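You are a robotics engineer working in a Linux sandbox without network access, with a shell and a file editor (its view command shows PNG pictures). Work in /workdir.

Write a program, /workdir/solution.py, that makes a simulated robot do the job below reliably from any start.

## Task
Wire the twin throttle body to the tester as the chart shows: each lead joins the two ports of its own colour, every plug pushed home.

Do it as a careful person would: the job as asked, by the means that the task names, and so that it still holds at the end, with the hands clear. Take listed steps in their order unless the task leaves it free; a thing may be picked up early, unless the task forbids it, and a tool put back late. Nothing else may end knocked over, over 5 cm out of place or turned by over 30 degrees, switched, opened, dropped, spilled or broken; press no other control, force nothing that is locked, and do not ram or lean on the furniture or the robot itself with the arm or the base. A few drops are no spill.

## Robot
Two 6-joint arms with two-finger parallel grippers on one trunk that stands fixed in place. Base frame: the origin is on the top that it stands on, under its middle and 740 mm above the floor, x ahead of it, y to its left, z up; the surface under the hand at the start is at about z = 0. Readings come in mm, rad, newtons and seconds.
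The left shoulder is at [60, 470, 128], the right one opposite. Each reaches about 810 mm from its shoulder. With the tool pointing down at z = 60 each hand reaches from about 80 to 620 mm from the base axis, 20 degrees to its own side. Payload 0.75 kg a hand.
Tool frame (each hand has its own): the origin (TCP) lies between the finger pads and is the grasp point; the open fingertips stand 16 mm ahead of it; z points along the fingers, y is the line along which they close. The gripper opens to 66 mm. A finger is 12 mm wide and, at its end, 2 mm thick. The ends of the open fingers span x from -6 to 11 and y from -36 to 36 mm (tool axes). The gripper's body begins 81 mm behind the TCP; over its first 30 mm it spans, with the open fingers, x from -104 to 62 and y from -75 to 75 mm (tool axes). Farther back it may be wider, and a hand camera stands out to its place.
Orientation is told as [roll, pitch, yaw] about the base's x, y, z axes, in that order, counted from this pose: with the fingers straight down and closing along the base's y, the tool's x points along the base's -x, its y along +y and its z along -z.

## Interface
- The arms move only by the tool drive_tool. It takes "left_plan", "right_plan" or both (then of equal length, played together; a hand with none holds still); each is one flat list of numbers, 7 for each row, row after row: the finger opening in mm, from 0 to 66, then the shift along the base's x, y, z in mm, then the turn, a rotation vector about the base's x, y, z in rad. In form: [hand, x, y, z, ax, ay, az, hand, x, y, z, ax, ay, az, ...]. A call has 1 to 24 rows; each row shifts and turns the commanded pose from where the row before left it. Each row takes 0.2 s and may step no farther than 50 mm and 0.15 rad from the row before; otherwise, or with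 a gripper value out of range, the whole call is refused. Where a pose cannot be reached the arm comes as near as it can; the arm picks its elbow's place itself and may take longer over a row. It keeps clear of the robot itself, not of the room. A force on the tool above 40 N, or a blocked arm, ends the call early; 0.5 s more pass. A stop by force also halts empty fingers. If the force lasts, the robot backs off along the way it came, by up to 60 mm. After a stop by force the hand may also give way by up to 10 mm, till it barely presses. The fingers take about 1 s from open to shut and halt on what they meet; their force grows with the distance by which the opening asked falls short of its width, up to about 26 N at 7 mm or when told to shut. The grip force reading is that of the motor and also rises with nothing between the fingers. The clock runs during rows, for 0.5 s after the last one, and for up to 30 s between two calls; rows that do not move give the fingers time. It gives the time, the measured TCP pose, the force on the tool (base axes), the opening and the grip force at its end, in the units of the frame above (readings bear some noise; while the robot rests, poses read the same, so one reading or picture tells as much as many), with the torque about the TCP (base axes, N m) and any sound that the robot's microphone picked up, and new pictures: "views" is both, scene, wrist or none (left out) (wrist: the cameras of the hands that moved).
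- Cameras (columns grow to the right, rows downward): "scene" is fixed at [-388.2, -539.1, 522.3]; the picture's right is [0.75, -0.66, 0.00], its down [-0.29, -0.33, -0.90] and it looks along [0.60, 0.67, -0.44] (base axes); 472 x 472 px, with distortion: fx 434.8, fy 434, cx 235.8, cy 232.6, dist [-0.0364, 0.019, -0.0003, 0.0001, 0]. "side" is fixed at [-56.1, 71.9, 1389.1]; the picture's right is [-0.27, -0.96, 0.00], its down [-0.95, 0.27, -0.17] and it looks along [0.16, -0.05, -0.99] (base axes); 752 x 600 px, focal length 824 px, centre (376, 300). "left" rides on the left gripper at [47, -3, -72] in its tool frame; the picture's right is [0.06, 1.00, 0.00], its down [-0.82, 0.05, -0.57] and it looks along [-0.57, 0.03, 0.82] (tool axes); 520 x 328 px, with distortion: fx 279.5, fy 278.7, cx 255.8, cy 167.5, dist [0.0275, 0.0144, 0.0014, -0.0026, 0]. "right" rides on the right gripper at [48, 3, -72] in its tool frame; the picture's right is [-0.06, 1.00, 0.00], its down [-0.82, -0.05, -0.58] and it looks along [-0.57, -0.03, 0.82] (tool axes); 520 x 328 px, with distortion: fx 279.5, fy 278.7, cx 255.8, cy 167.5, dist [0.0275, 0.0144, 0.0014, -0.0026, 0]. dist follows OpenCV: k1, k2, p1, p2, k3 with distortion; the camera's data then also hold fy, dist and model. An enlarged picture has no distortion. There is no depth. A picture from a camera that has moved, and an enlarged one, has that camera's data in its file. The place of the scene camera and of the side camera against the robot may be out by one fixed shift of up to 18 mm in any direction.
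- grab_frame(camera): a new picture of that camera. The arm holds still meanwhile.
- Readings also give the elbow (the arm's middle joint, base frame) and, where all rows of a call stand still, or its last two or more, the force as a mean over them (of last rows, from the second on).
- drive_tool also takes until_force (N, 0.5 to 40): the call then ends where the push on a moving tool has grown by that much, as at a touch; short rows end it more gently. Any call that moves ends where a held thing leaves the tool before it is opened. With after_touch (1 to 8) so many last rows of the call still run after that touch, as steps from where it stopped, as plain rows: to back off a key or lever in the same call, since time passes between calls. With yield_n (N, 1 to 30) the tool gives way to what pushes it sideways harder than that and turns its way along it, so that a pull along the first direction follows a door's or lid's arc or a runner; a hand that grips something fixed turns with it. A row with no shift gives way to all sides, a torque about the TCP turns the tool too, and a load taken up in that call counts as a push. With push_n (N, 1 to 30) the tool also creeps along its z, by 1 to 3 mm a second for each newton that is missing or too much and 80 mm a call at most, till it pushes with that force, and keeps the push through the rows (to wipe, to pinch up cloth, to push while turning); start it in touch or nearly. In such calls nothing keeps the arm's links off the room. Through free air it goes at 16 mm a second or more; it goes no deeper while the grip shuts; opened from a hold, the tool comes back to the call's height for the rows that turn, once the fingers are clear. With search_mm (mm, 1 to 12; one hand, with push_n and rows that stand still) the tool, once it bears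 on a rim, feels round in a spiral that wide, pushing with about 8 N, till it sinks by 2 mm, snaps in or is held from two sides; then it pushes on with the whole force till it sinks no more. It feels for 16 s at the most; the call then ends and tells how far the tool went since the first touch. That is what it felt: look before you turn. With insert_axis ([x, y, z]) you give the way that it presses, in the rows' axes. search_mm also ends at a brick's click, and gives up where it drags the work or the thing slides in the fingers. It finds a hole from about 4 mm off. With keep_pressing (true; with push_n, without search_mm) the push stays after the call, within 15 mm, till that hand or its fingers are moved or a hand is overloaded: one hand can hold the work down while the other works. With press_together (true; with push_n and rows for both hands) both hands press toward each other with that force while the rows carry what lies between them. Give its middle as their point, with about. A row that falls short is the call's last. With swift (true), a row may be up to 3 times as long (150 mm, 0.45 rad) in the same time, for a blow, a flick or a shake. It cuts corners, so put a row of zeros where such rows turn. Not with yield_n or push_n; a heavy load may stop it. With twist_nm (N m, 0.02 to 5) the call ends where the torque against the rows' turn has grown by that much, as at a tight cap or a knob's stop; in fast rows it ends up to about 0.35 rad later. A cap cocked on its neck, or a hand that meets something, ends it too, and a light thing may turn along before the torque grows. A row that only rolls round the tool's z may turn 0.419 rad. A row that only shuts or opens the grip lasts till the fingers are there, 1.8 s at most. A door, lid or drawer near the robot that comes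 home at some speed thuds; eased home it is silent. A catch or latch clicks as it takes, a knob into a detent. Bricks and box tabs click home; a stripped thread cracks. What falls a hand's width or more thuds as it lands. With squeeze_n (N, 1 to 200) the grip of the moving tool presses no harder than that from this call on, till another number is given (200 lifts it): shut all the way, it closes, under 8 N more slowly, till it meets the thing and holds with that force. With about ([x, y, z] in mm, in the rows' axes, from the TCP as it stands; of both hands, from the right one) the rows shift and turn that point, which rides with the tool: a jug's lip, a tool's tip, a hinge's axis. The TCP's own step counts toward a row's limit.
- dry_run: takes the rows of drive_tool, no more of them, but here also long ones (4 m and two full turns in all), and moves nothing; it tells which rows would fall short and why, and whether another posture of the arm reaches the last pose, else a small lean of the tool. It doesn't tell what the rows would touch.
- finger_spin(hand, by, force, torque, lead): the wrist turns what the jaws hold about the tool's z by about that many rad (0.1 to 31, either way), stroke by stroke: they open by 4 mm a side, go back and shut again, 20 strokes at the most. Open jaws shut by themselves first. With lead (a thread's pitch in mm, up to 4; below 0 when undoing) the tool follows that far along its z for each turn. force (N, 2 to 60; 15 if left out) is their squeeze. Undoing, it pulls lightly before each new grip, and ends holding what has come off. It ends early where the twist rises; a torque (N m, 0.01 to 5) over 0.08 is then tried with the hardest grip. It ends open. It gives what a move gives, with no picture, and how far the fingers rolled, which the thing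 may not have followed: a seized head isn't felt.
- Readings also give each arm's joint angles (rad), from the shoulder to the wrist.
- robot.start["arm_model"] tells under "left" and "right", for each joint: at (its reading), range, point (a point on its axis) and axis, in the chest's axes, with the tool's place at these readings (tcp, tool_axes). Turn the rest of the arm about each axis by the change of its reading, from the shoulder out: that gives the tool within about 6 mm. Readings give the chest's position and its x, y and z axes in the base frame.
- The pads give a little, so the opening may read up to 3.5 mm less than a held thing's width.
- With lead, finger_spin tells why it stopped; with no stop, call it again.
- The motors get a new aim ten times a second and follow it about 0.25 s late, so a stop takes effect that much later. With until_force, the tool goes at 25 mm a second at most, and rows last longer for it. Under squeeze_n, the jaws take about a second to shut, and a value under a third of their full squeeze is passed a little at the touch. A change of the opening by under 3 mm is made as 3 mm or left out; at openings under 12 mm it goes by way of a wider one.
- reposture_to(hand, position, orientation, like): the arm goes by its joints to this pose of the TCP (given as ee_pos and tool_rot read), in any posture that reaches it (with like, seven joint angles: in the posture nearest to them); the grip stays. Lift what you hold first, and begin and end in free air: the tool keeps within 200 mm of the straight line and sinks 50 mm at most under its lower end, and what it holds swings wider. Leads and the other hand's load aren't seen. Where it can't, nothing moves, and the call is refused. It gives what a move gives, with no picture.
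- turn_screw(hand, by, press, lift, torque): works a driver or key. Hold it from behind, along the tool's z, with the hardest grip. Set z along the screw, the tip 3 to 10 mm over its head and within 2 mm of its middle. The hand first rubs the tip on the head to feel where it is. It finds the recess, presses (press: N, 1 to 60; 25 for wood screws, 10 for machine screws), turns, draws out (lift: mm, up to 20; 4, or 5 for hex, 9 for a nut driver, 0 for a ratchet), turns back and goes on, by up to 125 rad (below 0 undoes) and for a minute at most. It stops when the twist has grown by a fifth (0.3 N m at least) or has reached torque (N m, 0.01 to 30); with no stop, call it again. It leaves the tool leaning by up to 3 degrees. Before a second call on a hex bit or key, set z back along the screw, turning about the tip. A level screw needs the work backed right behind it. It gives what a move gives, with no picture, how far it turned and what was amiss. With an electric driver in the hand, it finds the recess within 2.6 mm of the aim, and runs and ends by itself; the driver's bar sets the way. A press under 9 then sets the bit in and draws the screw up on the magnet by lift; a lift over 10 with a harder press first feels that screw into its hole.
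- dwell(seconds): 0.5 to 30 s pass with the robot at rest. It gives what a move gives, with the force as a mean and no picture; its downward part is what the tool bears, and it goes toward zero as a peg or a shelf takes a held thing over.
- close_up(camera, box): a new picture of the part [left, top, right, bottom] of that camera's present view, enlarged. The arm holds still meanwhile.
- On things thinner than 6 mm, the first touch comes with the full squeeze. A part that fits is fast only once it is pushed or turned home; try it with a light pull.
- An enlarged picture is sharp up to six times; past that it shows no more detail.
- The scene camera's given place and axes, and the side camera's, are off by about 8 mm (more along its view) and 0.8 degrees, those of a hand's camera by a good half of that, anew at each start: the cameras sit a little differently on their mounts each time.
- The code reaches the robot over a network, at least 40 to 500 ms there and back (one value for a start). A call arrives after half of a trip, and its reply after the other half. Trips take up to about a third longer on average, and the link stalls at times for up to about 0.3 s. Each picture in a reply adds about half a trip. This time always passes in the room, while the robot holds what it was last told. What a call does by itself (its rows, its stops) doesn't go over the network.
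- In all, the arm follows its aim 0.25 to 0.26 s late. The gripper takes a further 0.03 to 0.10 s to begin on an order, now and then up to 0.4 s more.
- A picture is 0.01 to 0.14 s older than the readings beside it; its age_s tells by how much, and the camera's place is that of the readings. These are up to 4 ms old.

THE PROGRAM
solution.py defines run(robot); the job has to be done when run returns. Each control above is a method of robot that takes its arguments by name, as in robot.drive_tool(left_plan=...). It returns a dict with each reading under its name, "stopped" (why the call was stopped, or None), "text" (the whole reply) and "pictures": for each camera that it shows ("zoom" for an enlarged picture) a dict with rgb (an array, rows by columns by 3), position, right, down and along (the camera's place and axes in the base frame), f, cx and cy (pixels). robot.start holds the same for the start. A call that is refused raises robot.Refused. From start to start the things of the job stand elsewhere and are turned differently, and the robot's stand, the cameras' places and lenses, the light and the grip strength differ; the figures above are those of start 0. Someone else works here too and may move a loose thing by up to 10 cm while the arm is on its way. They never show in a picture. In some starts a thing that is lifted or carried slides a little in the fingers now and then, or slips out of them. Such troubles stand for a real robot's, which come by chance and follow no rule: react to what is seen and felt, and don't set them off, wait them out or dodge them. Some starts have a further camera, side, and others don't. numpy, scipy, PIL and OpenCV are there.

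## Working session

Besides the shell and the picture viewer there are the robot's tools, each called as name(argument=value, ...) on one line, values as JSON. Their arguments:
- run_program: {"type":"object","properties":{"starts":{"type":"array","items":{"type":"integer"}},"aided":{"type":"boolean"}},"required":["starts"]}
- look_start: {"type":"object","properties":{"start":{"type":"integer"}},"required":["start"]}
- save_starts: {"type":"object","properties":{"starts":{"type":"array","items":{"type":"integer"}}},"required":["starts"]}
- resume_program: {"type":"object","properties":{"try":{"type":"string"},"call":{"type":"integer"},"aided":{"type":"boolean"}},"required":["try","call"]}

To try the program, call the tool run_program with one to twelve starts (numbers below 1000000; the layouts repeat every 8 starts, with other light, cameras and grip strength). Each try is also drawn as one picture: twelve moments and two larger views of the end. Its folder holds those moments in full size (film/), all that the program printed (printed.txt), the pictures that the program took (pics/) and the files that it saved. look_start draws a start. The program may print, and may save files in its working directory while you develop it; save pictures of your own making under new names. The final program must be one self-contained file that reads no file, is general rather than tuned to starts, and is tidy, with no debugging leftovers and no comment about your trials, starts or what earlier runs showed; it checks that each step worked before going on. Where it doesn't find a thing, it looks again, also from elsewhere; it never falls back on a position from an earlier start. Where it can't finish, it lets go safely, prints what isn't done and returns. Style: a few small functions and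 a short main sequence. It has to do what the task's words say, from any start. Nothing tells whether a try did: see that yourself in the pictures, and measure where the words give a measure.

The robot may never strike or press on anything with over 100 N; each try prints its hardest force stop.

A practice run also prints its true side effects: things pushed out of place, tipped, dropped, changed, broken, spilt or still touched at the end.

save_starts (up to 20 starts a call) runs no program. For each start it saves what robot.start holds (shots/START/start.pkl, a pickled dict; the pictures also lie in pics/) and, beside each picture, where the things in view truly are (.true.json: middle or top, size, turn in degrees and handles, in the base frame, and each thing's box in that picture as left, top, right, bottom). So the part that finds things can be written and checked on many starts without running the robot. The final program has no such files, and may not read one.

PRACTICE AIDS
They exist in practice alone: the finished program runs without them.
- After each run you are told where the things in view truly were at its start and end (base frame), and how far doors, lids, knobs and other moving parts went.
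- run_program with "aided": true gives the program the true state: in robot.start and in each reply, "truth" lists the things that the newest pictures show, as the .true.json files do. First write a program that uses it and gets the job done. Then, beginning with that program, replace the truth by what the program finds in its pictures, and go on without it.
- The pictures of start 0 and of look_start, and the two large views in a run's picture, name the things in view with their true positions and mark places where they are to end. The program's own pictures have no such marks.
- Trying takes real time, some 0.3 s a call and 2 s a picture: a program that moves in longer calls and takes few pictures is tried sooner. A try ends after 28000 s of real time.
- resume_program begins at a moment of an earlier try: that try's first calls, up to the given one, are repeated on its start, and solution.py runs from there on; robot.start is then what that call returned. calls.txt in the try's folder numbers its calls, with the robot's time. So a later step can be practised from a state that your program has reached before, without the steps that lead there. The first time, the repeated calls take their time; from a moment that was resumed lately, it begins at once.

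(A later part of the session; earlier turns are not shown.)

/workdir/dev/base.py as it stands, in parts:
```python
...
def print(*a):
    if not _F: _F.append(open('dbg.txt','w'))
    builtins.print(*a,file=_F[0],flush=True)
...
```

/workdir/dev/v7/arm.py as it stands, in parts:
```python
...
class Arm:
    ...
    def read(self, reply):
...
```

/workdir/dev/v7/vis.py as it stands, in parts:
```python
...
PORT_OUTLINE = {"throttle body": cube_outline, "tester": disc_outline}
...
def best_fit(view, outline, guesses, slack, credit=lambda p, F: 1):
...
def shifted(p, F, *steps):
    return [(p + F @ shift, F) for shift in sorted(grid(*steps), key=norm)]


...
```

```bash
cd /workdir/dev; cat arm.py; cat dbg.py
```

```text
# ---------------------------------------------------------------- arms

JOINTS = [0, 1, 3, 4, 5, 6]
PLAY = np.array([4.5, 7.5, 5, 1, 0.5, 3]) / 1000      # how far friction holds each joint off its aim
DITHER = np.array([6, 11, 9, 3, 2, 6]) / 1000         # a swing of the aim that breaks this friction
STIFFNESS = np.array([75, 300, 290, 66, 150, 20])     # N m / rad
HAND_LENGTH, WRIST_REACH = 200.0, 601.0


class Arm:
    """A soft arm: q are its joint readings, and its aim runs ahead of them by lead."""

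    def __init__(self, robot, side):
        self.robot, self.side, self.sign = robot, side, 1 if side == "left" else -1
        model, chest = robot.start["arm_model"][side], np.array(robot.start["chest position"])
        self.zero, self.axes = np.array(model["at"])[JOINTS], unit(np.array(model["axis"])[JOINTS])
        self.pivots = np.array(model["point"])[JOINTS] + chest
        self.tool = np.array(model["tcp"]) + chest, turn(rotvec(np.array(model["tool_axes"]).T))
        self.offsets, self.lead = np.zeros(6), np.zeros(6)
        self.opening, self.held, self.snapped, self.popped = 66, None, False, False
        self.read(robot.start)
        self.lens = View(robot.start["pictures"][side])
        self.lens.eye, self.lens.axes = (self.lens.eye - self.p) @ self.R, self.lens.axes @ self.R

    def forward(self, q):
        R, shift, axes, pivots = np.eye(3), np.zeros(3), [], []
        for axis, pivot, joint in zip(self.axes, self.pivots, turn(self.axes * (q - self.zero)[:, None])):
            axes.append(R @ axis)
            pivots.append(R @ pivot + shift)
            R, shift = R @ joint, shift + R @ (pivot - joint @ pivot)
        p = R @ self.tool[0] + shift
        return p, R @ self.tool[1], np.c_[np.cross(axes, p - pivots), axes].T

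    def inverse(self, p, R, q):
        for _ in range(40):
            p1, R1, J = self.forward(q)
            step = np.linalg.lstsq(J, np.r_[p - p1, rotvec(R @ R1.T)], rcond=None)[0]
            q = q + step / max(1, abs(step).max() / 0.3)
            if abs(step).max() < 1e-6:
                break
        return q

    def read(self, reply):
        p, angles, joints = (np.array(reply[f"{self.side}_{name}"]) for name in ("ee_pos", "tool_rot", "joint angles"))
        self.q = self.inverse(p, euler(*angles) @ hand(), joints[JOINTS])
        if abs(self.q - joints[JOINTS]).max() > 0.1:
            self.q = joints[JOINTS]
        self.p, self.R, self.J = self.forward(self.q + self.offsets)
        self.gap, self.force = reply[f"{self.side}_finger_gap"], np.array(reply[f"{self.side}_ft_force"])
        heard = reply["text"].partition("heard:")[2].partition("\n")[0]
        self.snapped, self.popped = self.snapped or "snap" in heard, self.popped or "pop" in heard

    def wrist(self, p, R):
        return p - HAND_LENGTH * R[:, 2] - self.pivots[1]

    def reaches(self, p, R):
        x, y, _ = p - HAND_LENGTH * R[:, 2]
        clears_mast = x > 15 or y * self.sign > 60
        return clears_mast and norm(self.wrist(p, R)) < WRIST_REACH - 8

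    def joints_for(self, p, R):
        wrist = self.wrist(np.array(p), R)
        q = self.inverse(p - unit(wrist) * max(norm(wrist) - WRIST_REACH, 0), R, self.zero) - self.offsets
        rolls = [roll for roll in q[5] % (2 * np.pi) - np.array([0, 2 * np.pi]) if abs(roll) < 3.35]
        q[5] = np.clip(min(rolls, key=lambda roll: abs(roll - self.q[5])), -3, 3)
        return q

    def drive(self, *aims, pace=45.0, **options):
        """Leads the aim through these joint angles."""
        rows, last = [], self.q + self.lead
        for aim in aims:
            for stop in ((last + aim) / 2, aim) if abs(aim - last)[5] > 2 else (aim,):
                (p0, R0, _), (p1, R1, _) = self.forward(last), self.forward(stop)
                way, last = np.r_[p1 - p0, rotvec(R1 @ R0.T)], stop
                n = int(max(norm(way[:3]) / pace, norm(way[3:]) / 0.14)) + 1
                rows += [[self.opening, *(way / n)]] * n
        for i in range(0, len(rows), 24):
            reply = self.robot.drive_tool(**{self.side + "_plan": np.ravel(rows[i:i + 24]).tolist()}, **options)
            self.read(reply)
            if reply["stopped"]:
                self.lead = np.zeros(6)
                raise Setback(reply["stopped"])
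        self.lead = last - self.q

    def dither(self, aim):
        self.drive(*[aim + DITHER * size * (-1) ** i for i, size in enumerate(np.linspace(2, 0.6, 8))], aim)

    def move(self, p, R, within=np.inf, pace=30.0, **options):
        """Goes to a pose and tells whether the hand touches there. A lead beyond the play is sag, and is kept up."""
        aim = self.joints_for(p, R)
        self.drive(aim + PLAY * np.sign(aim - self.q) * (abs(aim - self.q) > 0.001), pace=pace, **options)
        for corrections in range(4):
            if self.force[2] > 10 or self.force[0] < -12 or norm(self.force) > 28:
                self.drive(self.q)
                if norm(self.p - p) > 7:
                    raise Setback(f"the {self.side} hand has met something")
                return True
            self.lead = self.lead / 2 if corrections else np.clip(self.lead, -PLAY, PLAY)
            if corrections == 3 or norm(self.p - p) < within:
                break
            self.dither(aim)
        if norm(self.p - p) > within + 20:
            raise Setback(f"the {self.side} hand has stopped short")
        return False

    def push(self, force, axis):
        reply = self.robot.drive_tool(**{self.side + "_plan": [self.opening, 0, 0, 0, 0, 0, 0] * 3},
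                                      push_n=force, search_mm=2, insert_axis=axis.tolist())
        self.read(reply)
        self.lead = np.zeros(6) if reply["stopped"] else self.J.T @ np.r_[-self.force / 1000, 0, 0, 0] / STIFFNESS

    def grip(self, opening):
        self.opening, self.held = opening, None
        self.drive(*[self.q + self.lead] * 3)

    def look(self, points=None):
        """A picture from the hand, enlarged to these points."""
        box = [0, 0, *self.lens.size]
        if points is not None:
            px = self.lens.project((points - self.p) @ self.R)
            corner = np.clip(px.min(0), 0, self.lens.size - 40)
            box = [*corner, *np.clip(px.max(0), corner + 40, self.lens.size)]
        view = View(self.robot.close_up(camera=self.side, box=[int(v) for v in box])["pictures"]["zoom"])
        view.eye, view.axes = self.p + self.R @ self.lens.eye, self.lens.axes @ self.R.T
        return view


LOOKOUTS = [(190, 330, 320, -0.15, -1.57), (190, 170, 260, 0.1, 0), (130, 210, 200, 0.2, -0.6), (200, 330, 260, 0, 0)]
SURVEY = [(170, 270, 300, -0.25, 0), (210, 70, 300, -0.25, 0), (200, 160, 280, 0.2, 0), (240, 40, 200, 0.5, 0),
          (170, 90, 150, 0.1, 0.3), (170, 230, 150, 0.1, -0.3), (240, 250, 200, 0.5, 0)]


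def go_to(arm, x, y, z, pitch, yaw):
    """Takes the open hand to a pose that is given for the left arm and mirrored for the right."""
    arm.opening = 66
    p, R = np.array([x, y * arm.sign, z]), hand(pitch, yaw * arm.sign)
    if norm(arm.p - p) > 25:
        arm.move(p, R, pace=45 if arm.p[2] > 145 else 22)


# ---------------------------------------------------------------- finding the panels

@dataclass
class Sighting:
    arm: Arm
    q: tuple
    ray: np.ndarray
    landmark: tuple
    p: np.ndarray


def landmarks(view):
    found = {(panel, k): p for panel in CHART for k, p in find_ports(view, panel)}
    plugs = sorted((plug for plug in find_plugs(view) if plug.score > 0.85), key=lambda plug: plug.p[1])
    for colour in COLOURS:
        pair = [plug for plug in plugs if plug.colour == colour]
        for k, plug in enumerate(pair if len(pair) == 2 else []):
            plug.p, plug.F, _ = fit_outline(view, plug_outline, plug.p, plug.F, (4, 0.05))
            found[colour, k] = plug.middle
    return found


def survey(arm, poses):
    shots, sightings = [], []
    for pose in poses:
        go_to(arm, *pose)
        shots.append((arm.look(), tuple(arm.q), arm.p, arm.R))
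    eye = lens_place([shot[0] for shot in shots], arm.R)
    log('camera', eye - arm.lens.eye)  # DBG
    if norm(eye - arm.lens.eye) < 35:
        arm.lens.eye = eye
    for view, q, p, R in shots:
        view.eye = p + R @ arm.lens.eye
        sightings += [Sighting(arm, q, unit(at - view.eye) @ R, landmark, at) for landmark, at in landmarks(view).items()]
    go_to(arm, *LOOKOUTS[0])
    return sightings


def port_pose(x, y, yaw, number):
    F = euler(0, 0, yaw)
    return [x, y, PORT_HEIGHT] + F[:, 1] * PORT_PITCH * (2 - number), F


def adjust(arms, sightings):
    """The joints' offsets and the panels' places (x, y, yaw) with which all lines of sight meet."""
    plugs = {seen.landmark: seen.p[:2] for seen in sightings if seen.landmark[0] in COLOURS}
    shots = {(seen.arm, seen.q) for seen in sightings}

    def misses(x):
        offsets, panels = dict(zip(arms, x[:12].reshape(2, 6))), dict(zip(CHART, x[12:18].reshape(2, 3)))
        at = {(name, k): port_pose(*panels[name], k)[0] for name in CHART for k in range(5)}
        at.update({name: np.r_[xy, PLUG_RADIUS] for name, xy in zip(plugs, x[18:].reshape(-1, 2))})
        poses, lines = {(arm, q): arm.forward(q + offsets[arm]) for arm, q in shots}, []
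        for seen in sightings:
            p, R, _ = poses[seen.arm, seen.q]
            lines.append((at[seen.landmark] - p - R @ seen.arm.lens.eye, R @ seen.ray))
        return np.r_[np.cross(*np.swapaxes(lines, 0, 1)).ravel(), x[:12] / np.repeat([0.015, 0.04] * 2, 3)]

    middles = [np.median([seen.p * [1, 1, 0] + [0, PORT_PITCH * (seen.landmark[1] - 2), 0]
                          for seen in sightings if seen.landmark[0] == name], 0) for name in CHART]
    x = np.concatenate([np.zeros(12), *middles, *plugs.values()])
    for loss in ("soft_l1", "cauchy"):
        x = least_squares(misses, x, loss=loss, f_scale=2.0, x_scale="jac").x
    log('adjust', len(sightings), np.percentile(norm(misses(x)[:-12].reshape(-1, 3), axis=1), [50, 90, 100]), np.degrees(x[:12]), x[12:18] * [1, 1, 57.3, 1, 1, 57.3])  # DBG
    return x[:12].reshape(2, 6), x[12:18].reshape(2, 3)


def locate_ports(arms):
    sightings = []
    for arm in arms:
        go_to(arm, *LOOKOUTS[0])
    for aside in (0, 80, 160):
        for arm in arms:
            sightings += survey(arm, np.add(SURVEY, [0, aside, 0, 0, 0]))
        if all(sum(seen.landmark[0] == name for seen in sightings) >= 6 for name in CHART):
            break
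    else:
        raise Setback("the ports weren't found")
    offsets, panels = adjust(arms, sightings)
    for arm, arm.offsets in zip(arms, offsets):
        arm.grip(66)
    poses = {(name, colour): port_pose(*panel, k) for name, panel in zip(CHART, panels) for k, colour in enumerate(CHART[name])}
    return [Port(*names, p, F, arms[int(p[1] < 0)]) for names, (p, F) in poses.items()]


import pickle as _pk, time as _time, traceback as _tb
np.set_printoptions(suppress=True, linewidth=220, precision=2)
_LOG, _F, _N = [], [], [0, 0]
def log(*a):
    if not _F: _F.append(open('dbg.txt', 'w'))
    print('#%d' % _N[0], *[round(float(v), 2) if isinstance(v, (float, np.floating)) else v for v in a], file=_F[0], flush=True)
def keep(tag, **k):
    if 'view' in k:
        v = k['view']; k['view'] = dict(v.__dict__, rgb=v.rgb.astype(np.uint8)); k['view'].pop('masks', None)
    _LOG.append((_N[0], tag, k))
class _Proxy:
    def __init__(s, r): s._r = r; s.start = r.start; s.Refused = r.Refused
    def __getattr__(s, n):
        f = getattr(s._r, n)
        def g(**k):
            r = f(**k); _N[0] += 1
            extra = [l for l in r['text'].split('\n') if not l.startswith(('left', 'right', 'chest', 'time', 'stops so')) and 'times; it has' not in l]
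            if extra: log('TEXT', extra)
            _LOG.append((_N[0], n, dict(args=k, reply={a: b for a, b in r.items() if a not in ('pictures', 'text')})))
            s.truth = r.get('truth')
            return r
        return g
_run = run
def run(robot):
    t = _time.time()
    try: _run(_Proxy(robot))
    except Exception: log(_tb.format_exc()); print('CRASH', _tb.format_exc()[-300:])
    finally:
        log('real time', _time.time() - t); _pk.dump(_LOG, open('log.pkl', 'wb'))
```

```bash
cd /workdir/dev; cat job.py
```

```text
# ---------------------------------------------------------------- choosing what to do

ON_BODY, ON_BOOT, ON_CORD = 20, 40, 62
OPENING, CORD_OPENING, SNAG = 24, 14, 25
PLUG_POINTS = grid(range(-42, 13, 6), (0,), (0,))


@dataclass
class Grasp:
    """How far behind a plug's front the fingers take hold, and how the hand leans and is turned against the plug."""
    plug: Plug
    behind: float
    pitch: float
    roll: float = 0.0
    skew: float = 0.0

    @property
    def on_cord(self):
        return self.behind > ON_BOOT

    @property
    def opening(self):
        return CORD_OPENING if self.on_cord else OPENING

    @property
    def point(self):
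        x, y, z = self.plug.p - self.behind * self.plug.F[:, 0]
        tips_on_table = 3.2 + 4.5 * self.pitch + 8 * abs(self.roll)
        return np.array([x, y, max(z - 4, tips_on_table) if self.on_cord else z])

    @property
    def slant(self):
        pitch = self.pitch - max(self.plug.F[2, 0], self.plug.F[2, 0] / 3)
        return 12 * abs(pitch - 0.33) + 25 * max(0.2 - pitch, 0) * (not self.on_cord) + 18 * abs(self.roll) + 6 * abs(self.skew)

    def pose(self, back=0.0):
        R = hand(self.pitch, heading(self.plug.F) + self.skew, self.roll)
        return self.point - (11.5 + back) * R[:, 2], R


def grasps_at(plug, behind):
    if behind == ON_BODY:
        return [Grasp(plug, behind, *lean) for lean in grid(np.linspace(0, 0.56, 6), np.linspace(-0.28, 0.28, 5))]
    return [Grasp(plug, behind, *lean) for lean in grid(np.linspace(0, 0.7, 5), np.linspace(-0.54, 0.54, 7), (-0.4, 0, 0.4))]


def hand_points(opening):
    """Points on and between the fingers, on their rail and on the cameras, in the tool's axes."""
    points = [grid((-20, 0, 20), np.linspace(-75, 75, 11), (-80,)), grid((40, 62), (-9, 9), (-74,)),
              grid((-104, -80, -55), (-22, 0, 22), (-97,))]
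    for height in range(0, 91, 5):
        half_width, thickness = np.interp(height, (0, 68, 80), (6, 27, 20)), np.interp(height, (0, 65), (2, 26))
        points.append(grid(np.linspace(-1, 1, 5) * half_width, np.linspace(-1, 1, 7) * (opening / 2 + thickness), (16 - height,)))
    return np.vstack(points)


HAND_POINTS = {opening: hand_points(opening) for opening in (OPENING, CORD_OPENING)}


def box_distance(points, p, F, low, high):
    local = (points - p) @ F
    return np.maximum(low - local, local - high).max(-1).min()


def clearance(points, ports):
    """How far these points keep from the panels, the plugs in them and the robot's mast."""
    throttle, tester = ports[2], ports[7]
    boxes = [(throttle.p, throttle.F, (0, -127, -90), (108, 127, -43)), (throttle.p, throttle.F, (0, -103, -90), (22, 103, 12)),
             (throttle.p, throttle.F, (20, -106, -90), (100, 106, 35)), (tester.p, tester.F, (0, -126, -90), (115, 126, 53)),
             (np.zeros(3), np.eye(3), (-35, -35, 0), (35, 35, 500))]
    for port in ports:
        if port.state != "empty":
            boxes += [(port.p, port.F, (-31, -8, -8), (0, 8, 8)), (port.p, port.F, (-44, -4, -4), (0, 4, 4))]
    return min(box_distance(points, *box) for box in boxes)


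def in_sight(point, eye, ports):
    return clearance(point + np.outer(np.arange(0, 150, 4), unit(eye - point)), ports) > 2


def loose_plugs(view, ports, colours=COLOURS, height=PLUG_RADIUS):
    return [plug for plug in find_plugs(view, colours, height) if in_sight(plug.middle, view.eye, ports)]


def empty_ports(ports, colour):
    return [port for port in ports if port.colour == colour and port.state == "empty"]


def likely_plugs(view, ports):
    """The loose plugs in a picture; far ones count less, and so do those at places where a grasp has failed."""
    plugs = loose_plugs(view, ports)
    for plug in plugs:
        misses = sum(norm(at - plug.middle) < 25 for port in empty_ports(ports, plug.colour) for at, _ in port.misses)
        plug.score -= max(norm(plug.middle - view.eye) - 480, 0) / 1000 + 0.07 * misses
    return plugs


def scan(arms, ports):
    """The loose plugs, clearest first. Looks from further places while some are missing or unclear."""
    views, seen = [], []
    for lookout in LOOKOUTS:
        for arm in arms:
            go_to(arm, *lookout)
        views += [arm.look() for arm in arms]
        seen += [plug for view in views[-2:] for plug in likely_plugs(view, ports)]
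        plugs = []
        for plug in sorted(seen, key=lambda plug: -plug.score):
            same = [other for other in plugs if other.colour == plug.colour]
            if len(same) < len(empty_ports(ports, plug.colour)) and all(norm(plug.middle - other.middle) > 18 for other in same):
                plugs.append(plug)
        log('scan', ' '.join('%s(%d,%d,%d)%.2f' % (g.colour[0], *g.middle[:2], np.degrees(heading(g.F)), g.score) for g in plugs))  # DBG
        if sum(plug.score > 0.78 for plug in plugs) == sum(port.state == "empty" for port in ports):
            break
    for arm in arms:
        go_to(arm, *LOOKOUTS[0])
    for i, v in enumerate(views): keep('scan' if i < 2 else 'scan2', view=v)  # DBG
    return views, plugs


def covers(port, ports, spot):
    """How much a lead is in the way over a spot of the table when it hangs from this port."""
    half_span = sum(other.p - port.p for other in ports if other.colour == port.colour) @ port.F[:, 1] / 2
    u = np.linspace(0.05, 1, 30)
    bow = np.c_[-u * (28 + np.sqrt(max((LEAD_LENGTH / 2) ** 2 - half_span ** 2, 0))), half_span * u ** 2.3]
    gaps = norm(bow - ((spot - port.p) @ port.F)[:2], axis=1)
    return np.max(np.interp(u, (0.2, 0.3, 0.6), (4, 2, 1)) * np.exp(-(gaps / np.interp(u, (0.2, 0.5), (45, 28))) ** 2))


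def pair_up(plugs, ports, colour):
    """Gives a lead's left plug to its left port, and puts first the one that spreads the lead most."""
    ends, empty = [plug for plug in plugs if plug.colour == colour], empty_ports(ports, colour)
    left = sum(plug.F[:, 1] for plug in ends)
    jobs = list(zip(sorted(ends, key=lambda plug: -plug.middle @ left), sorted(empty, key=lambda port: -port.p[1])))
    if sum(port.p[1] - plug.p[1] for plug, port in jobs) < 0:
        jobs.reverse()
    return sorted(jobs, key=lambda job: job[1].tries // 3)


def next_job(plugs, ports):
    """A plug and its port, such that begun leads get finished and few plugs get covered."""
    def cost(first, second):
        covered = sum(covers(port, ports, plug.p - behind * plug.F[:, 0])
                      for _, port in first for plug, _ in second for behind in (0, 40))
        tries = sum(port.tries for _, port in first)
        return covered + 20 * (len(first) == 2 and not tries) + 30 * (tries // 6)

    leads = [jobs for jobs in (pair_up(plugs, ports, colour) for colour in COLOURS) if jobs]
    if not leads:
        raise Setback("no loose plug is in view")
    costs = np.array([[cost(first, second) for second in leads] for first in leads])
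    order = min(permutations(range(len(leads))), key=lambda order: np.triu(costs[np.ix_(order, order)], 1).sum())
    log('order', [leads[i][0][0].colour for i in order])  # DBG
    return leads[order[0]][0]


def choose_grasp(arm, grasps, ports, neighbours=(), tried=()):
    """The least awkward grasp that the arm reaches and that keeps the hand off its surroundings, and its cost."""
    def awkwardness(grasp):
        repeats = sum(abs(behind - grasp.behind) < 12 for behind in tried)
        return grasp.slant + 18 * repeats + grasp.on_cord * (20 + grasp.behind / 10 - 9 * grasp.plug.score)

    best, least = None, 1000
    for grasp in sorted(grasps, key=awkwardness):
        if awkwardness(grasp) < least and arm.reaches(*grasp.pose(25)):
            p, R = grasp.pose()
            points = p + HAND_POINTS[grasp.opening] @ R.T
            room = clearance(points, ports)
            cost = awkwardness(grasp) + 3.5 * max(6 - room, 0)
            cost += sum(3.5 * max(2 - box_distance(points, other.p, other.F, (-31, -8, -8), (8, 8, 8)), 0) for other in neighbours)
            if cost < least and room > -3:
                best, least = grasp, cost
    return best, least


def serves(arm, port):
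    return port.p[1] * arm.sign > -90


def choose_arm(arms, plug, port, ports):
    grasps = grasps_at(plug, ON_BODY) + grasps_at(plug, ON_CORD)
    return min(arms, key=lambda arm: choose_grasp(arm, grasps, ports)[1] + 8 * (arm is not port.arm)
               + 12 * (not serves(arm, port)) + max(-60 - plug.p[1] * arm.sign, 0) / 4)


def free_spot(views, plugs, ports, port, arm):
    """A bare place that the lead and the next arm reach, away from the other plugs and from under the hanging leads."""
    def at_hand(spot):
        p, R = carry_pose(arm, spot + [15, 0, 0], np.eye(3))
        return arm.reaches(p, R) and norm(p[:2]) > 90

    spots = grid(range(135, 206, 10), port.p[1] + np.arange(-250, 251, 10), (PLUG_RADIUS,))
    taker = arm if serves(arm, port) else port.arm
    spots = spots[(spots[:, 1] * arm.sign > -115) & (spots[:, 1] * taker.sign > -115)]
    patch = grid(range(-24, 37, 4), range(-24, 25, 4), (0,))
    bare = np.max([sample(colour_masks(view)[0]["table"], view.project(spots[:, None] + patch)).mean(1) for view in views], 0)
    cost = abs(spots[:, 1] - port.p[1]) / 150 - spots[:, 0] / 500 - 5 * bare - [3 * at_hand(spot) for spot in spots]
    cost += sum(3 * np.exp(-(norm(plug.middle - spots, axis=1) / 40) ** 2) for plug in plugs)
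    for other in ports:
        if other.state != "empty":
            cost += [np.mean([covers(other, ports, spot + [ahead, 0, 0]) for ahead in (-10, 20)]) for spot in spots]
            cost += (other.colour == port.colour) * np.maximum(norm(spots - other.p, axis=1) - 0.7 * LEAD_LENGTH, 0) / 15
    return spots[cost.argmin()]


# ---------------------------------------------------------------- handling a plug

def viewpoints(arm, plug, ports):
    """Poses of the hand for a steep, a middling and a flat look at a plug; the least hidden first."""
    def cost(grasp):
        p, R = grasp.pose(115)
        hidden = sum(not in_sight(point, p + R @ arm.lens.eye, ports) for point in plug.p + PLUG_POINTS @ plug.F.T)
        return grasp.slant + 3 * hidden + 50 * (not arm.reaches(p, R))

    leans = grid((-0.28, 0, 0.28), np.linspace(0, -heading(plug.F), 3))
    best = [min((Grasp(plug, ON_BOOT, pitch, *lean) for lean in leans), key=cost) for pitch in (0, 0.25, 0.5)]
    return [grasp.pose(115) for grasp in sorted(best, key=cost)]


def sight(arm, plug, ports):
    """Finds the plug, which its cord may hold in the air, and its neighbours anew from close above."""
    def doubt(other):
        return norm((other.middle - expected)[:2]) / 120 - other.score

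    arm.opening, expected = 55, plug.middle
    for pose in viewpoints(arm, plug, ports):
        arm.move(*pose, pace=45)
        view = arm.look(around(expected, plug.F, (-70, 70), 70))
        keep('gaze', view=view)  # DBG
        near = [other for height in range(8, 45, 12) for other in loose_plugs(view, ports, [plug.colour], height)
                if norm(other.middle - expected) < 60]
        found = [other for other in sorted(near, key=doubt)[:4] + [plug] if refit(view, other, (4, 0.07))]
        log('gaze', expected, [(g.middle, round(float(g.score), 2)) for g in found])  # DBG
        if found:
            plug = min(found, key=doubt)
            return plug, [other for other in loose_plugs(view, ports)
                          if norm(np.cross(other.middle - plug.middle, unit(view.eye - plug.middle))) > 12]
    return plug, []


def cord_grasps(arm, plug):
    """Grasps along the plug's cord, which is followed in pictures from three places above it."""
    views, (above, R) = [], Grasp(plug, 175, -0.2).pose(140)
    for x, y, z in above + np.array([(0, -45, 0), (60, 0, 0), (0, 45, 0)]) @ R.T:
        arm.move([max(x, 130 - max(y * arm.sign - 50, 0)), y, z], R, pace=45)
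        views.append(arm.look())
        keep('cord', view=views[-1], plug=(plug.colour, plug.p, plug.F))  # DBG
    log('trace', *['%d(%d,%d,%d)%.1f' % (b, *(s.p - b * s.F[:, 0]), s.score) for b, s in follow_cord(views, plug)])  # DBG
    return [grasp for behind, straight in follow_cord(views, plug) for grasp in grasps_at(straight, behind)]


def close_look(arm, grasp):
    return arm.look(around(grasp.point, grasp.plug.F, (-35, min(grasp.behind, ON_BOOT) + 20), 22))


def line_up(view, grasp):
    """Corrects by a picture where the plug or its cord lies; tells whether it was made out."""
    plug, shifts = grasp.plug, np.arange(-13, 13.1, 0.5)
    if not grasp.on_cord:
        seen = refit(view, plug); log('take', plug.p, np.degrees([heading(plug.F), plug.F[2, 0]]), plug.score); return seen  # DBG
        return refit(view, plug)
    across = plug.p - grasp.behind * plug.F[:, 0] + np.outer(shifts, plug.F[:, 1])
    hits = shifts[sample(colour_masks(view)[0][plug.colour], view.project(across)) > 0.5]
    keep('line', view=view); log('cord', hits[abs(hits - min(hits, key=abs)) < 6].mean() if len(hits) else None, len(hits))  # DBG
    if len(hits):
        plug.p = plug.p + plug.F[:, 1] * hits[abs(hits - min(hits, key=abs)) < 6].mean()
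    return len(hits) > 0


def reach_for(arm, grasp):
    """Goes down with shut fingers, which part any cords as they open. Gives a picture of what lies between them."""
    arm.opening = OPENING + 7
    arm.move(*grasp.pose(100))
    arm.move(*grasp.pose(62), within=4)
    if not line_up(close_look(arm, grasp), grasp):
        raise Setback(f"the {grasp.plug.colour} plug isn't where it was seen")
    arm.grip(0)
    arm.move(*grasp.pose(35))
    arm.move(*grasp.pose(17), within=2.5, pace=10)
    arm.grip(grasp.opening)
    for _ in range(3):
        line_up(close_look(arm, grasp), grasp)
        if norm((grasp.point - arm.p) @ arm.R * [0.5, 1, 0]) < 2:
            break
        arm.move(*grasp.pose(17), within=1.8)
    arm.move(*grasp.pose(9), pace=6)
    touched = arm.move(*grasp.pose(), within=1.8, pace=6)
    for deeper in (3.5, 7) if grasp.on_cord else ():
        touched = touched or arm.move(*grasp.pose(-deeper), pace=6)
    log('down', touched, (grasp.point - arm.p) @ arm.R, grasp.point, arm.force)  # DBG
    view = close_look(arm, grasp)
    line_up(view, grasp)
    return view


def stray_cord(arm, view, colour):
    """Whether a cord of another colour runs between the open fingers."""
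    masks = colour_masks(view)[0]
    rows = np.array([grid((0,), np.linspace(-0.5, 0.5, 49) * arm.opening, (z,)) for z in range(-8, 15, 2)])
    foreign = sample(sum(masks[other] for other in COLOURS if other != colour), view.project(arm.p + rows @ arm.R.T))
    log('stray', np.mean(foreign.mean(1) * arm.opening > 1.5))  # DBG
    return np.mean(foreign.mean(1) * arm.opening > 1.5) > 0.8


def take(arm, grasp):
    plug = grasp.plug
    arm.grip(0)
    log('gap', arm.gap)  # DBG
    if not (1.2 if grasp.on_cord else 3.8) < arm.gap < 17:
        arm.grip(grasp.opening + 5)
        raise Setback(f"the fingers missed the {plug.colour} plug")
    arm.held = Plug(plug.colour, (plug.p - arm.p) @ arm.R * [1, 0, 1], arm.R.T @ plug.F @ euler(0, 0, grasp.skew))


def lift_out(arm, ports):
    """Draws the held plug back from under cords and plugs, then lifts it."""
    plug, up = held_plug(arm), arm.R[:, 2] / arm.R[2, 2]
    way_up = np.vstack([plug.p + PLUG_POINTS @ plug.F.T + height * up for height in range(24, 90, 6)])
    slides = [plug.F[:, 0] * [-26, -26, 0] + [-farther, 0, 6] for farther in range(0, 61, 15)]
    slide = min(slides, key=lambda slide: max(14 - clearance(way_up + slide, ports), 0) + norm(slide) / 30)
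    arm.move(arm.p + slide, arm.R, until_force=SNAG)
    arm.move(arm.p + 80 * up, arm.R, until_force=SNAG)


def pick(arm, plug, port, ports):
    """Takes a plug up by its body, or by its cord where the body can't be made out or got at."""
    at, grasp = plug.middle, None
    tried = [behind for place, behind in port.misses if norm(place - at) < 25]
    try:
        plug, neighbours = sight(arm, plug, ports)
        on_body = grasps_at(plug, ON_BODY) if plug.score > 0.52 else []
        grasp, cost = choose_grasp(arm, on_body, ports, neighbours, tried)
        if cost > 17:
            log('body cost', cost)  # DBG
            grasp, cost = choose_grasp(arm, on_body + cord_grasps(arm, plug), ports, neighbours, tried)
        log('grasp', np.array([grasp.behind, grasp.pitch, grasp.roll, grasp.skew]) if grasp else None, cost, plug.p, np.degrees([heading(plug.F), plug.F[2, 0]]), plug.score)  # DBG
        if not grasp:
            raise Setback(f"the hand can't get at the {plug.colour} plug")
        if grasp.on_cord: log('CORD%d' % grasp.behind)  # DBG
        if stray_cord(arm, reach_for(arm, grasp), plug.colour) and len(port.misses) < 4:
            raise Setback(f"another cord lies with the {plug.colour} one between the fingers")
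        take(arm, grasp)
    except Setback:
        port.misses.append((at, grasp.behind if grasp else 0))
        raise
    port.misses.clear()
    lift_out(arm, ports)


def held_plug(arm):
    return Plug(arm.held.colour, arm.p + arm.R @ arm.held.p, arm.R @ arm.held.F)


def see_held(arm, also=np.empty((0, 3))):
    """Checks how the plug sits in the fingers."""
    plug = held_plug(arm)
    view = arm.look(np.r_[around(plug.p, plug.F, (-48, 20), 14), also])
    if arm.gap < 12 or not refit(view, plug, (4, 0.15)):
        raise Setback(f"the {plug.colour} plug has slipped")
    arm.held = Plug(plug.colour, (plug.p - arm.p) @ arm.R, arm.R.T @ plug.F)
    log('held', arm.held.p, arm.held.F[:, 0] * 57.3, plug.score, arm.gap)  # DBG
    return view


def see_port(arm, port, doubt=1):
    """Corrects the port's place from a picture that shows it with the held plug."""
    view = see_held(arm, around(port.p + [0, 0, 18], port.F, (15,), 20))
    steps = (0,) if doubt < 2 else (-doubt, 0, doubt)
    p, _, match = best_fit(view, PORT_OUTLINE[port.panel], shifted(port.p, port.F, (0,), steps, steps), (doubt, 0.02))
    keep('port', view=view, p=p, F=_, name=port.panel)  # DBG
    log('port', p - port.p, match, 'plug at', (held_plug(arm).p - p) @ port.F, 'F', arm.force)  # DBG
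    if match > 0.45:
        port.p = p


def carry_pose(arm, p, F):
    """The hand's pose that brings the held plug to this pose. Past the middle, the hand leans toward its arm."""
    axis = arm.held.F[:, 0]
    side = unit(np.array([0, 1, 0]) - axis[1] * axis)
    roll = arm.sign * np.interp(p[1] * arm.sign, (-110, -20), (-0.3, 0))
    R = F @ euler(roll, 0, 0) @ np.array([axis, side, np.cross(axis, side)])
    return p - R @ arm.held.p, R


def carry(arm, x, y):
    """Carries the held plug over a place, nose first and nose up, so that cords it has lifted slide off behind."""
    start = held_plug(arm).p[1]
    F = euler(0, -np.clip(0.65 - arm.held.F[2, 0], 0, 0.35), np.clip((y - start) / 200, -0.9, 0.9))
    for share in (0.4, 1):
        arm.move(*carry_pose(arm, np.array([225, start + share * (y - start), 105]), F), until_force=SNAG)
    arm.move(*carry_pose(arm, np.array([x, y, 92]), np.eye(3)), until_force=SNAG)


def offer(arm, port, offset, within):
    p, R = carry_pose(arm, port.p, port.F)
    arm.move(p + port.F @ offset, R, within, pace=15)


def depth(plug, port):
    return (plug.p - port.p) @ port.F[:, 0]


def in_hole(arm, port):
    offset = (held_plug(arm).p - port.p) @ port.F
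    return arm.snapped or offset[0] - 0.7 * norm(offset[1:]) > 2.5 - PIN_LENGTH


def pressing(arm, port, force, rise=0.0, aside=0.0):
    """The aim at which the soft joints press the plug along the port's axis with this force."""
    push = force * port.F[:, 0]
    torques = arm.J.T @ np.r_[push, np.cross(arm.R @ arm.held.p, push)] / 1000
    p, R = carry_pose(arm, port.p, port.F)
    return arm.joints_for(p + port.F @ [max(depth(held_plug(arm), port), -PIN_LENGTH), aside, rise], R) + torques / STIFFNESS


def enter(arm, port, ports):
    """Lines the pin up by sight and feels it into the hole."""
    see_held(arm)
    carry(arm, *(port.p - 50 * port.F[:, 0])[:2])
    see_held(arm)
    p, R = carry_pose(arm, port.p, port.F)
    log('room', clearance(p + HAND_POINTS[OPENING] @ R.T, ports))  # DBG
    if clearance(p + HAND_POINTS[OPENING] @ R.T, ports) < 1:
        raise Setback(f"the {port.colour} plug has tipped in the fingers")
    offer(arm, port, [-32, 0, -2], within=2)
    see_port(arm, port, doubt=4)
    for rise in (0.3, 0.3, 1.4, -1, 2.4, -2):
        for gap, doubt in ((23, 3), (15, 1)):
            offer(arm, port, [-gap, 0, rise], within=1.2)
            see_port(arm, port, doubt)
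        arm.snapped = False
        for force in (0.5, 4, 9):
            arm.dither(pressing(arm, port, force, rise))
            log('feel', force, (held_plug(arm).p - port.p) @ port.F, arm.force)  # DBG
        see_held(arm)
        log('ENTER', rise, (held_plug(arm).p - port.p) @ port.F)  # DBG
        if in_hole(arm, port):
            return
    raise Setback(f"the {port.colour} pin didn't find its hole")


def push_home(arm, port):
    """Wiggles and pushes ever harder till the plug snaps in."""
    for force in range(15, 31, 3):
        if arm.snapped or depth(held_plug(arm), port) > 7:
            break
        with suppress(Setback):
            arm.drive(*[pressing(arm, port, min(force, 17), 3 * np.cos(a), 3 * np.sin(a)) for a in np.arange(0, 12, 0.8)])
            arm.drive(*[pressing(arm, port, 0 if arm.snapped else force)] * 2)
        log('push', force, (held_plug(arm).p - port.p) @ port.F, arm.force, arm.snapped)  # DBG
        if force > 21 and not arm.snapped:
            arm.push(force, port.F[:, 0])
            log('spush', force, (held_plug(arm).p - port.p) @ port.F, arm.force, arm.snapped)  # DBG
    arm.drive(pressing(arm, port, 0))
    log('PUSHED', port.panel, port.colour, arm.side, port.p[1], arm.snapped)  # DBG


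def let_go(arm, port):
    """Leaves the plug in the port, provided that it has snapped in or is seen to stick in the hole."""
    if not arm.snapped and port.state == "empty":
        see_port(arm, port)
        if not in_hole(arm, port):
            raise Setback(f"the {port.colour} pin isn't in its hole")
    port.state = "home" if arm.snapped else "seated"
    arm.grip(OPENING)


def inspect(port):
    """Looks whether a plug is in the port, and whether it stands off the port's face."""
    port.arm.opening = 66
    for pitch, back in ((0.25, 75), (0.1, 100), (0.45, 75)):
        plug = Plug(port.colour, port.p, port.F)
        port.arm.move(*Grasp(plug, ON_BODY, pitch).pose(back))
        view = port.arm.look(around(port.p, port.F, (-55, 40), 22))
        if refit(view, plug):
            face, _, match = best_fit(view, PORT_OUTLINE[port.panel], shifted(plug.p, port.F, (0, 3, 6, 9), (0,), (0,)), (2, 0.02))
            keep('port', view=view, p=face, F=_, name=port.panel)  # DBG
            gap = np.linalg.lstsq(np.c_[port.F[:, 0], view.eye - face], view.eye - plug.p, rcond=None)[0][0]
            log('inspect', port.panel, port.colour, (plug.p - port.p) @ port.F, (plug.p - face) @ port.F, 'gap', gap, plug.score, match)  # DBG
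            port.state = "home" if gap < (4 if port.state == "home" or port.pushes > 1 else 2.5) else "seated"
            return plug
    port.state = "empty"


def set_down(arm, spot):
    """Lays the held plug at this spot or, if its lead snags on the way, where it has got to."""
    log('spot', spot)  # DBG
    _, R = carry_pose(arm, spot, np.eye(3))
    with suppress(Setback):
        carry(arm, spot[0] + 15, spot[1])
    with suppress(Setback):
        for height, within in ((45, np.inf), (22, 4)):
            arm.move([min(arm.p[0], 200), arm.p[1], height], R, within, pace=15, until_force=SNAG)
    log('let go', arm.p, arm.force)  # DBG
    arm.grip(OPENING + 5)


def withdraw(arm):
    """Lets go and takes the hand up and out of the way."""
    for _ in range(3):
        with suppress(Setback):
            if arm.held:
                arm.grip(OPENING + 5)
            if arm.p[2] < 110:
                arm.move(arm.p - arm.R[:, 2] * (130 - arm.p[2]), arm.R)
            go_to(arm, *LOOKOUTS[0])
            return


# ---------------------------------------------------------------- the job

def plug_in(arms, ports):
    """Brings one more plug to its port or, if it can't go there straight, to a free spot on the way."""
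    views, plugs = scan(arms, ports)
    plug, port = next_job(plugs, ports)
    plugs.remove(plug)
    port.tries += 1
    arm = choose_arm(arms, plug, port, ports)
    log('JOB', plug.colour, plug.middle, port.panel, port.p[1], arm.side)  # DBG
    try:
        pick(arm, plug, port, ports)
        if arm.gap > 12 and serves(arm, port):
            enter(arm, port, ports)
            push_home(arm, port)
            let_go(arm, port)
    except Setback as trouble:  # DBG
        log('SETBACK', trouble); trouble.logged = True; raise  # DBG
    finally:
        if arm.held and arm.gap > 1.2 and arm.p[2] > 45:
            arm.move([min(arm.p[0], port.p[0] - 60), *arm.p[1:]], arm.R, pace=15)
            set_down(arm, free_spot(views, plugs, ports, port, arm))


def push_again(port):
    """Sees to a plug that isn't surely home: the fingers grip its boot and bear on its shoulder."""
    plug = inspect(port)
    port.pushes += 1
    if port.state == "seated":
        log('JOB again', port.colour, port.panel)  # DBG
        grasp = Grasp(plug, ON_BOOT, 0.33)
        reach_for(port.arm, grasp)
        take(port.arm, grasp)
        port.p, port.arm.snapped = plug.p + 6 * port.F[:, 0], False
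        push_home(port.arm, port)
        let_go(port.arm, port)


def unfinished(ports):
    return [port for port in ports if port.state != "home"]


def check_all(arms, ports):
    for arm in arms:
        for port in ports:
            if port.arm is arm and port.state != "empty":
                inspect(port)
        withdraw(arm)
        arm.popped = False


def work_on(arms, ports):
    """Does the next step, and tells whether every plug has now been seen home."""
    seated = [port for port in ports if port.state == "seated" and port.pushes < 5]
    try:
        if not unfinished(ports) or any(arm.popped for arm in arms):
            check_all(arms, ports)
            return not unfinished(ports)
        if seated:
            push_again(seated[0])
        else:
            plug_in(arms, ports)
        return False
    finally:
        for arm in arms:
            withdraw(arm)


def run(robot):
    arms, ports = [Arm(robot, "left"), Arm(robot, "right")], []
    for _ in range(45):
        try:
            ports = ports or locate_ports(arms)
            if work_on(arms, ports):
                scan(arms, ports)  # DBG
                print("All plugs are home.")
                return
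        except (Setback, robot.Refused) as trouble:
            if not hasattr(trouble, 'logged'): log('SETBACK', trouble)  # DBG
            print("Setback:", trouble)
    print("Not done:", ", ".join(f"{port.colour} at the {port.panel}" for port in unfinished(ports)) or "the job, or its last check")
```

```bash
cd /workdir/dev
cat > final.sh <<'EOF'
#!/bin/sh
cd /workdir/dev
cat vis.py arm.py job.py | grep -v '# DBG' | sed 's/face, _, match = best_fit(view, PORT_OUTLINE\[port.panel\], shifted(plug.p, port.F, (0, 3, 6, 9), (0,), (0,)), (2, 0.02))/face = best_fit(view, PORT_OUTLINE[port.panel], shifted(plug.p, port.F, (0, 3, 6, 9), (0,), (0,)), (2, 0.02))[0]/' > ../solution.py
EOF
sh final.sh; cd ..; python3 -m py_compile solution.py && echo compiled; wc solution.py; grep -n 'log(\|keep(\|DBG\|open(\|pickle' solution.py
python3 - <<'EOF'
import ast, builtins, re
src=open('/workdir/solution.py').read()
t=ast.parse(src)
# unused locals
for f in ast.walk(t):
    if isinstance(f, ast.FunctionDef):
        st={n.id for n in ast.walk(f) if isinstance(n,ast.Name) and isinstance(n.ctx,ast.Store)}|{a.arg for a in f.args.args}
        ld={n.id for n in ast.walk(f) if isinstance(n,ast.Name) and isinstance(n.ctx,ast.Load)}
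        u={x for x in st-ld if not x.startswith('_')}
        if u: print('unused in',f.name,u)
# unused globals / methods
names=[]
for n in t.body:
    if isinstance(n,(ast.FunctionDef,ast.ClassDef)):
        names.append(n.name)
        if isinstance(n,ast.ClassDef): names+=[m.name for m in n.body if isinstance(m,ast.FunctionDef)]
    elif isinstance(n,ast.Assign): names+=[x.id for tt in n.targets for x in ast.walk(tt) if isinstance(x,ast.Name)]
    elif isinstance(n,(ast.Import,ast.ImportFrom)): names+=[(a.asname or a.name) for a in n.names]
for n in names:
    if len(re.findall(r'\b'+n+r'\b',src))<2: print('unused global',n)
allst={n.id for n in ast.walk(t) if isinstance(n,ast.Name) and isinstance(n.ctx,ast.Store)}|{a.arg for a in ast.walk(t) if isinstance(a,ast.arg)}|set(names)|{f.name for f in ast.walk(t) if isinstance(f,ast.FunctionDef)}
print('undefined',{n.id for n in ast.walk(t) if isinstance(n,ast.Name)}-allst-set(dir(builtins)))
print('longest line',max(len(l) for l in src.split('\n')))
EOF
grep -n -A22 '^def plug_in' solution.py; grep -n -A16 '^def run' solution.py; grep -n -A14 '^def inspect' solution.py; grep -n -A12 '^def line_up' solution.py
```

```text
compiled
 1125  6707 50446 solution.py
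unused global run
undefined {'trouble'}
longest line 133
1053:def plug_in(arms, ports):
1054-    """Brings one more plug to its port or, if it can't go there straight, to a free spot on the way."""
1055-    views, plugs = scan(arms, ports)
1056-    plug, port = next_job(plugs, ports)
1057-    plugs.remove(plug)
1058-    port.tries += 1
1059-    arm = choose_arm(arms, plug, port, ports)
1060-    try:
1061-        pick(arm, plug, port, ports)
1062-        if arm.gap > 12 and serves(arm, port):
1063-            enter(arm, port, ports)
1064-            push_home(arm, port)
1065-            let_go(arm, port)
1066-    finally:
1067-        if arm.held and arm.gap > 1.2 and arm.p[2] > 45:
1068-            arm.move([min(arm.p[0], port.p[0] - 60), *arm.p[1:]], arm.R, pace=15)
1069-            set_down(arm, free_spot(views, plugs, ports, port, arm))
1070-
1071-
1072-def push_again(port):
1073-    """Sees to a plug that isn't surely home: the fingers grip its boot and bear on its shoulder."""
1074-    plug = inspect(port)
1075-    port.pushes += 1
1115:def run(robot):
1116-    arms, ports = [Arm(robot, "left"), Arm(robot, "right")], []
1117-    for _ in range(45):
1118-        try:
1119-            ports = ports or locate_ports(arms)
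1120-            if work_on(arms, ports):
1121-                print("All plugs are home.")
1122-                return
1123-        except (Setback, robot.Refused) as trouble:
1124-            print("Setback:", trouble)
1125-    print("Not done:", ", ".join(f"{port.colour} at the {port.panel}" for port in unfinished(ports)) or "the job, or its last check")
1013:def inspect(port):
1014-    """Looks whether a plug is in the port, and whether it stands off the port's face."""
1015-    port.arm.opening = 66
1016-    for pitch, back in ((0.25, 75), (0.1, 100), (0.45, 75)):
1017-        plug = Plug(port.colour, port.p, port.F)
1018-        port.arm.move(*Grasp(plug, ON_BODY, pitch).pose(back))
1019-        view = port.arm.look(around(port.p, port.F, (-55, 40), 22))
1020-        if refit(view, plug):
1021-            face = best_fit(view, PORT_OUTLINE[port.panel], shifted(plug.p, port.F, (0, 3, 6, 9), (0,), (0,)), (2, 0.02))[0]
1022-            gap = np.linalg.lstsq(np.c_[port.F[:, 0], view.eye - face], view.eye - plug.p, rcond=None)[0][0]
1023-            port.state = "home" if gap < (4 if port.state == "home" or port.pushes > 1 else 2.5) else "seated"
1024-            return plug
1025-    port.state = "empty"
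1026-
1027-
818:def line_up(view, grasp):
819-    """Corrects by a picture where the plug or its cord lies; tells whether it was made out."""
820-    plug, shifts = grasp.plug, np.arange(-13, 13.1, 0.5)
821-    if not grasp.on_cord:
822-        return refit(view, plug)
823-    across = plug.p - grasp.behind * plug.F[:, 0] + np.outer(shifts, plug.F[:, 1])
824-    hits = shifts[sample(colour_masks(view)[0][plug.colour], view.project(across)) > 0.5]
825-    if len(hits):
826-        plug.p = plug.p + plug.F[:, 1] * hits[abs(hits - min(hits, key=abs)) < 6].mean()
827-    return len(hits) > 0
828-
829-
830-def reach_for(arm, grasp):
```

```bash
cd /workdir; python3 -m py_compile solution.py && echo compiled; grep -c 'DBG' solution.py; wc -l solution.py; md5sum solution.py; ls; ls -d tries/* runs/* 2>/dev/null | tail -5
```

```text
compiled
0
1125 solution.py
3b5a78f2cc482286185473907c806404  solution.py
__pycache__
dev
pics
runs
shots
solution.py
start0
runs/026_start42
runs/026_start43
runs/026_start47
runs/026_start48
runs/026_start49
```

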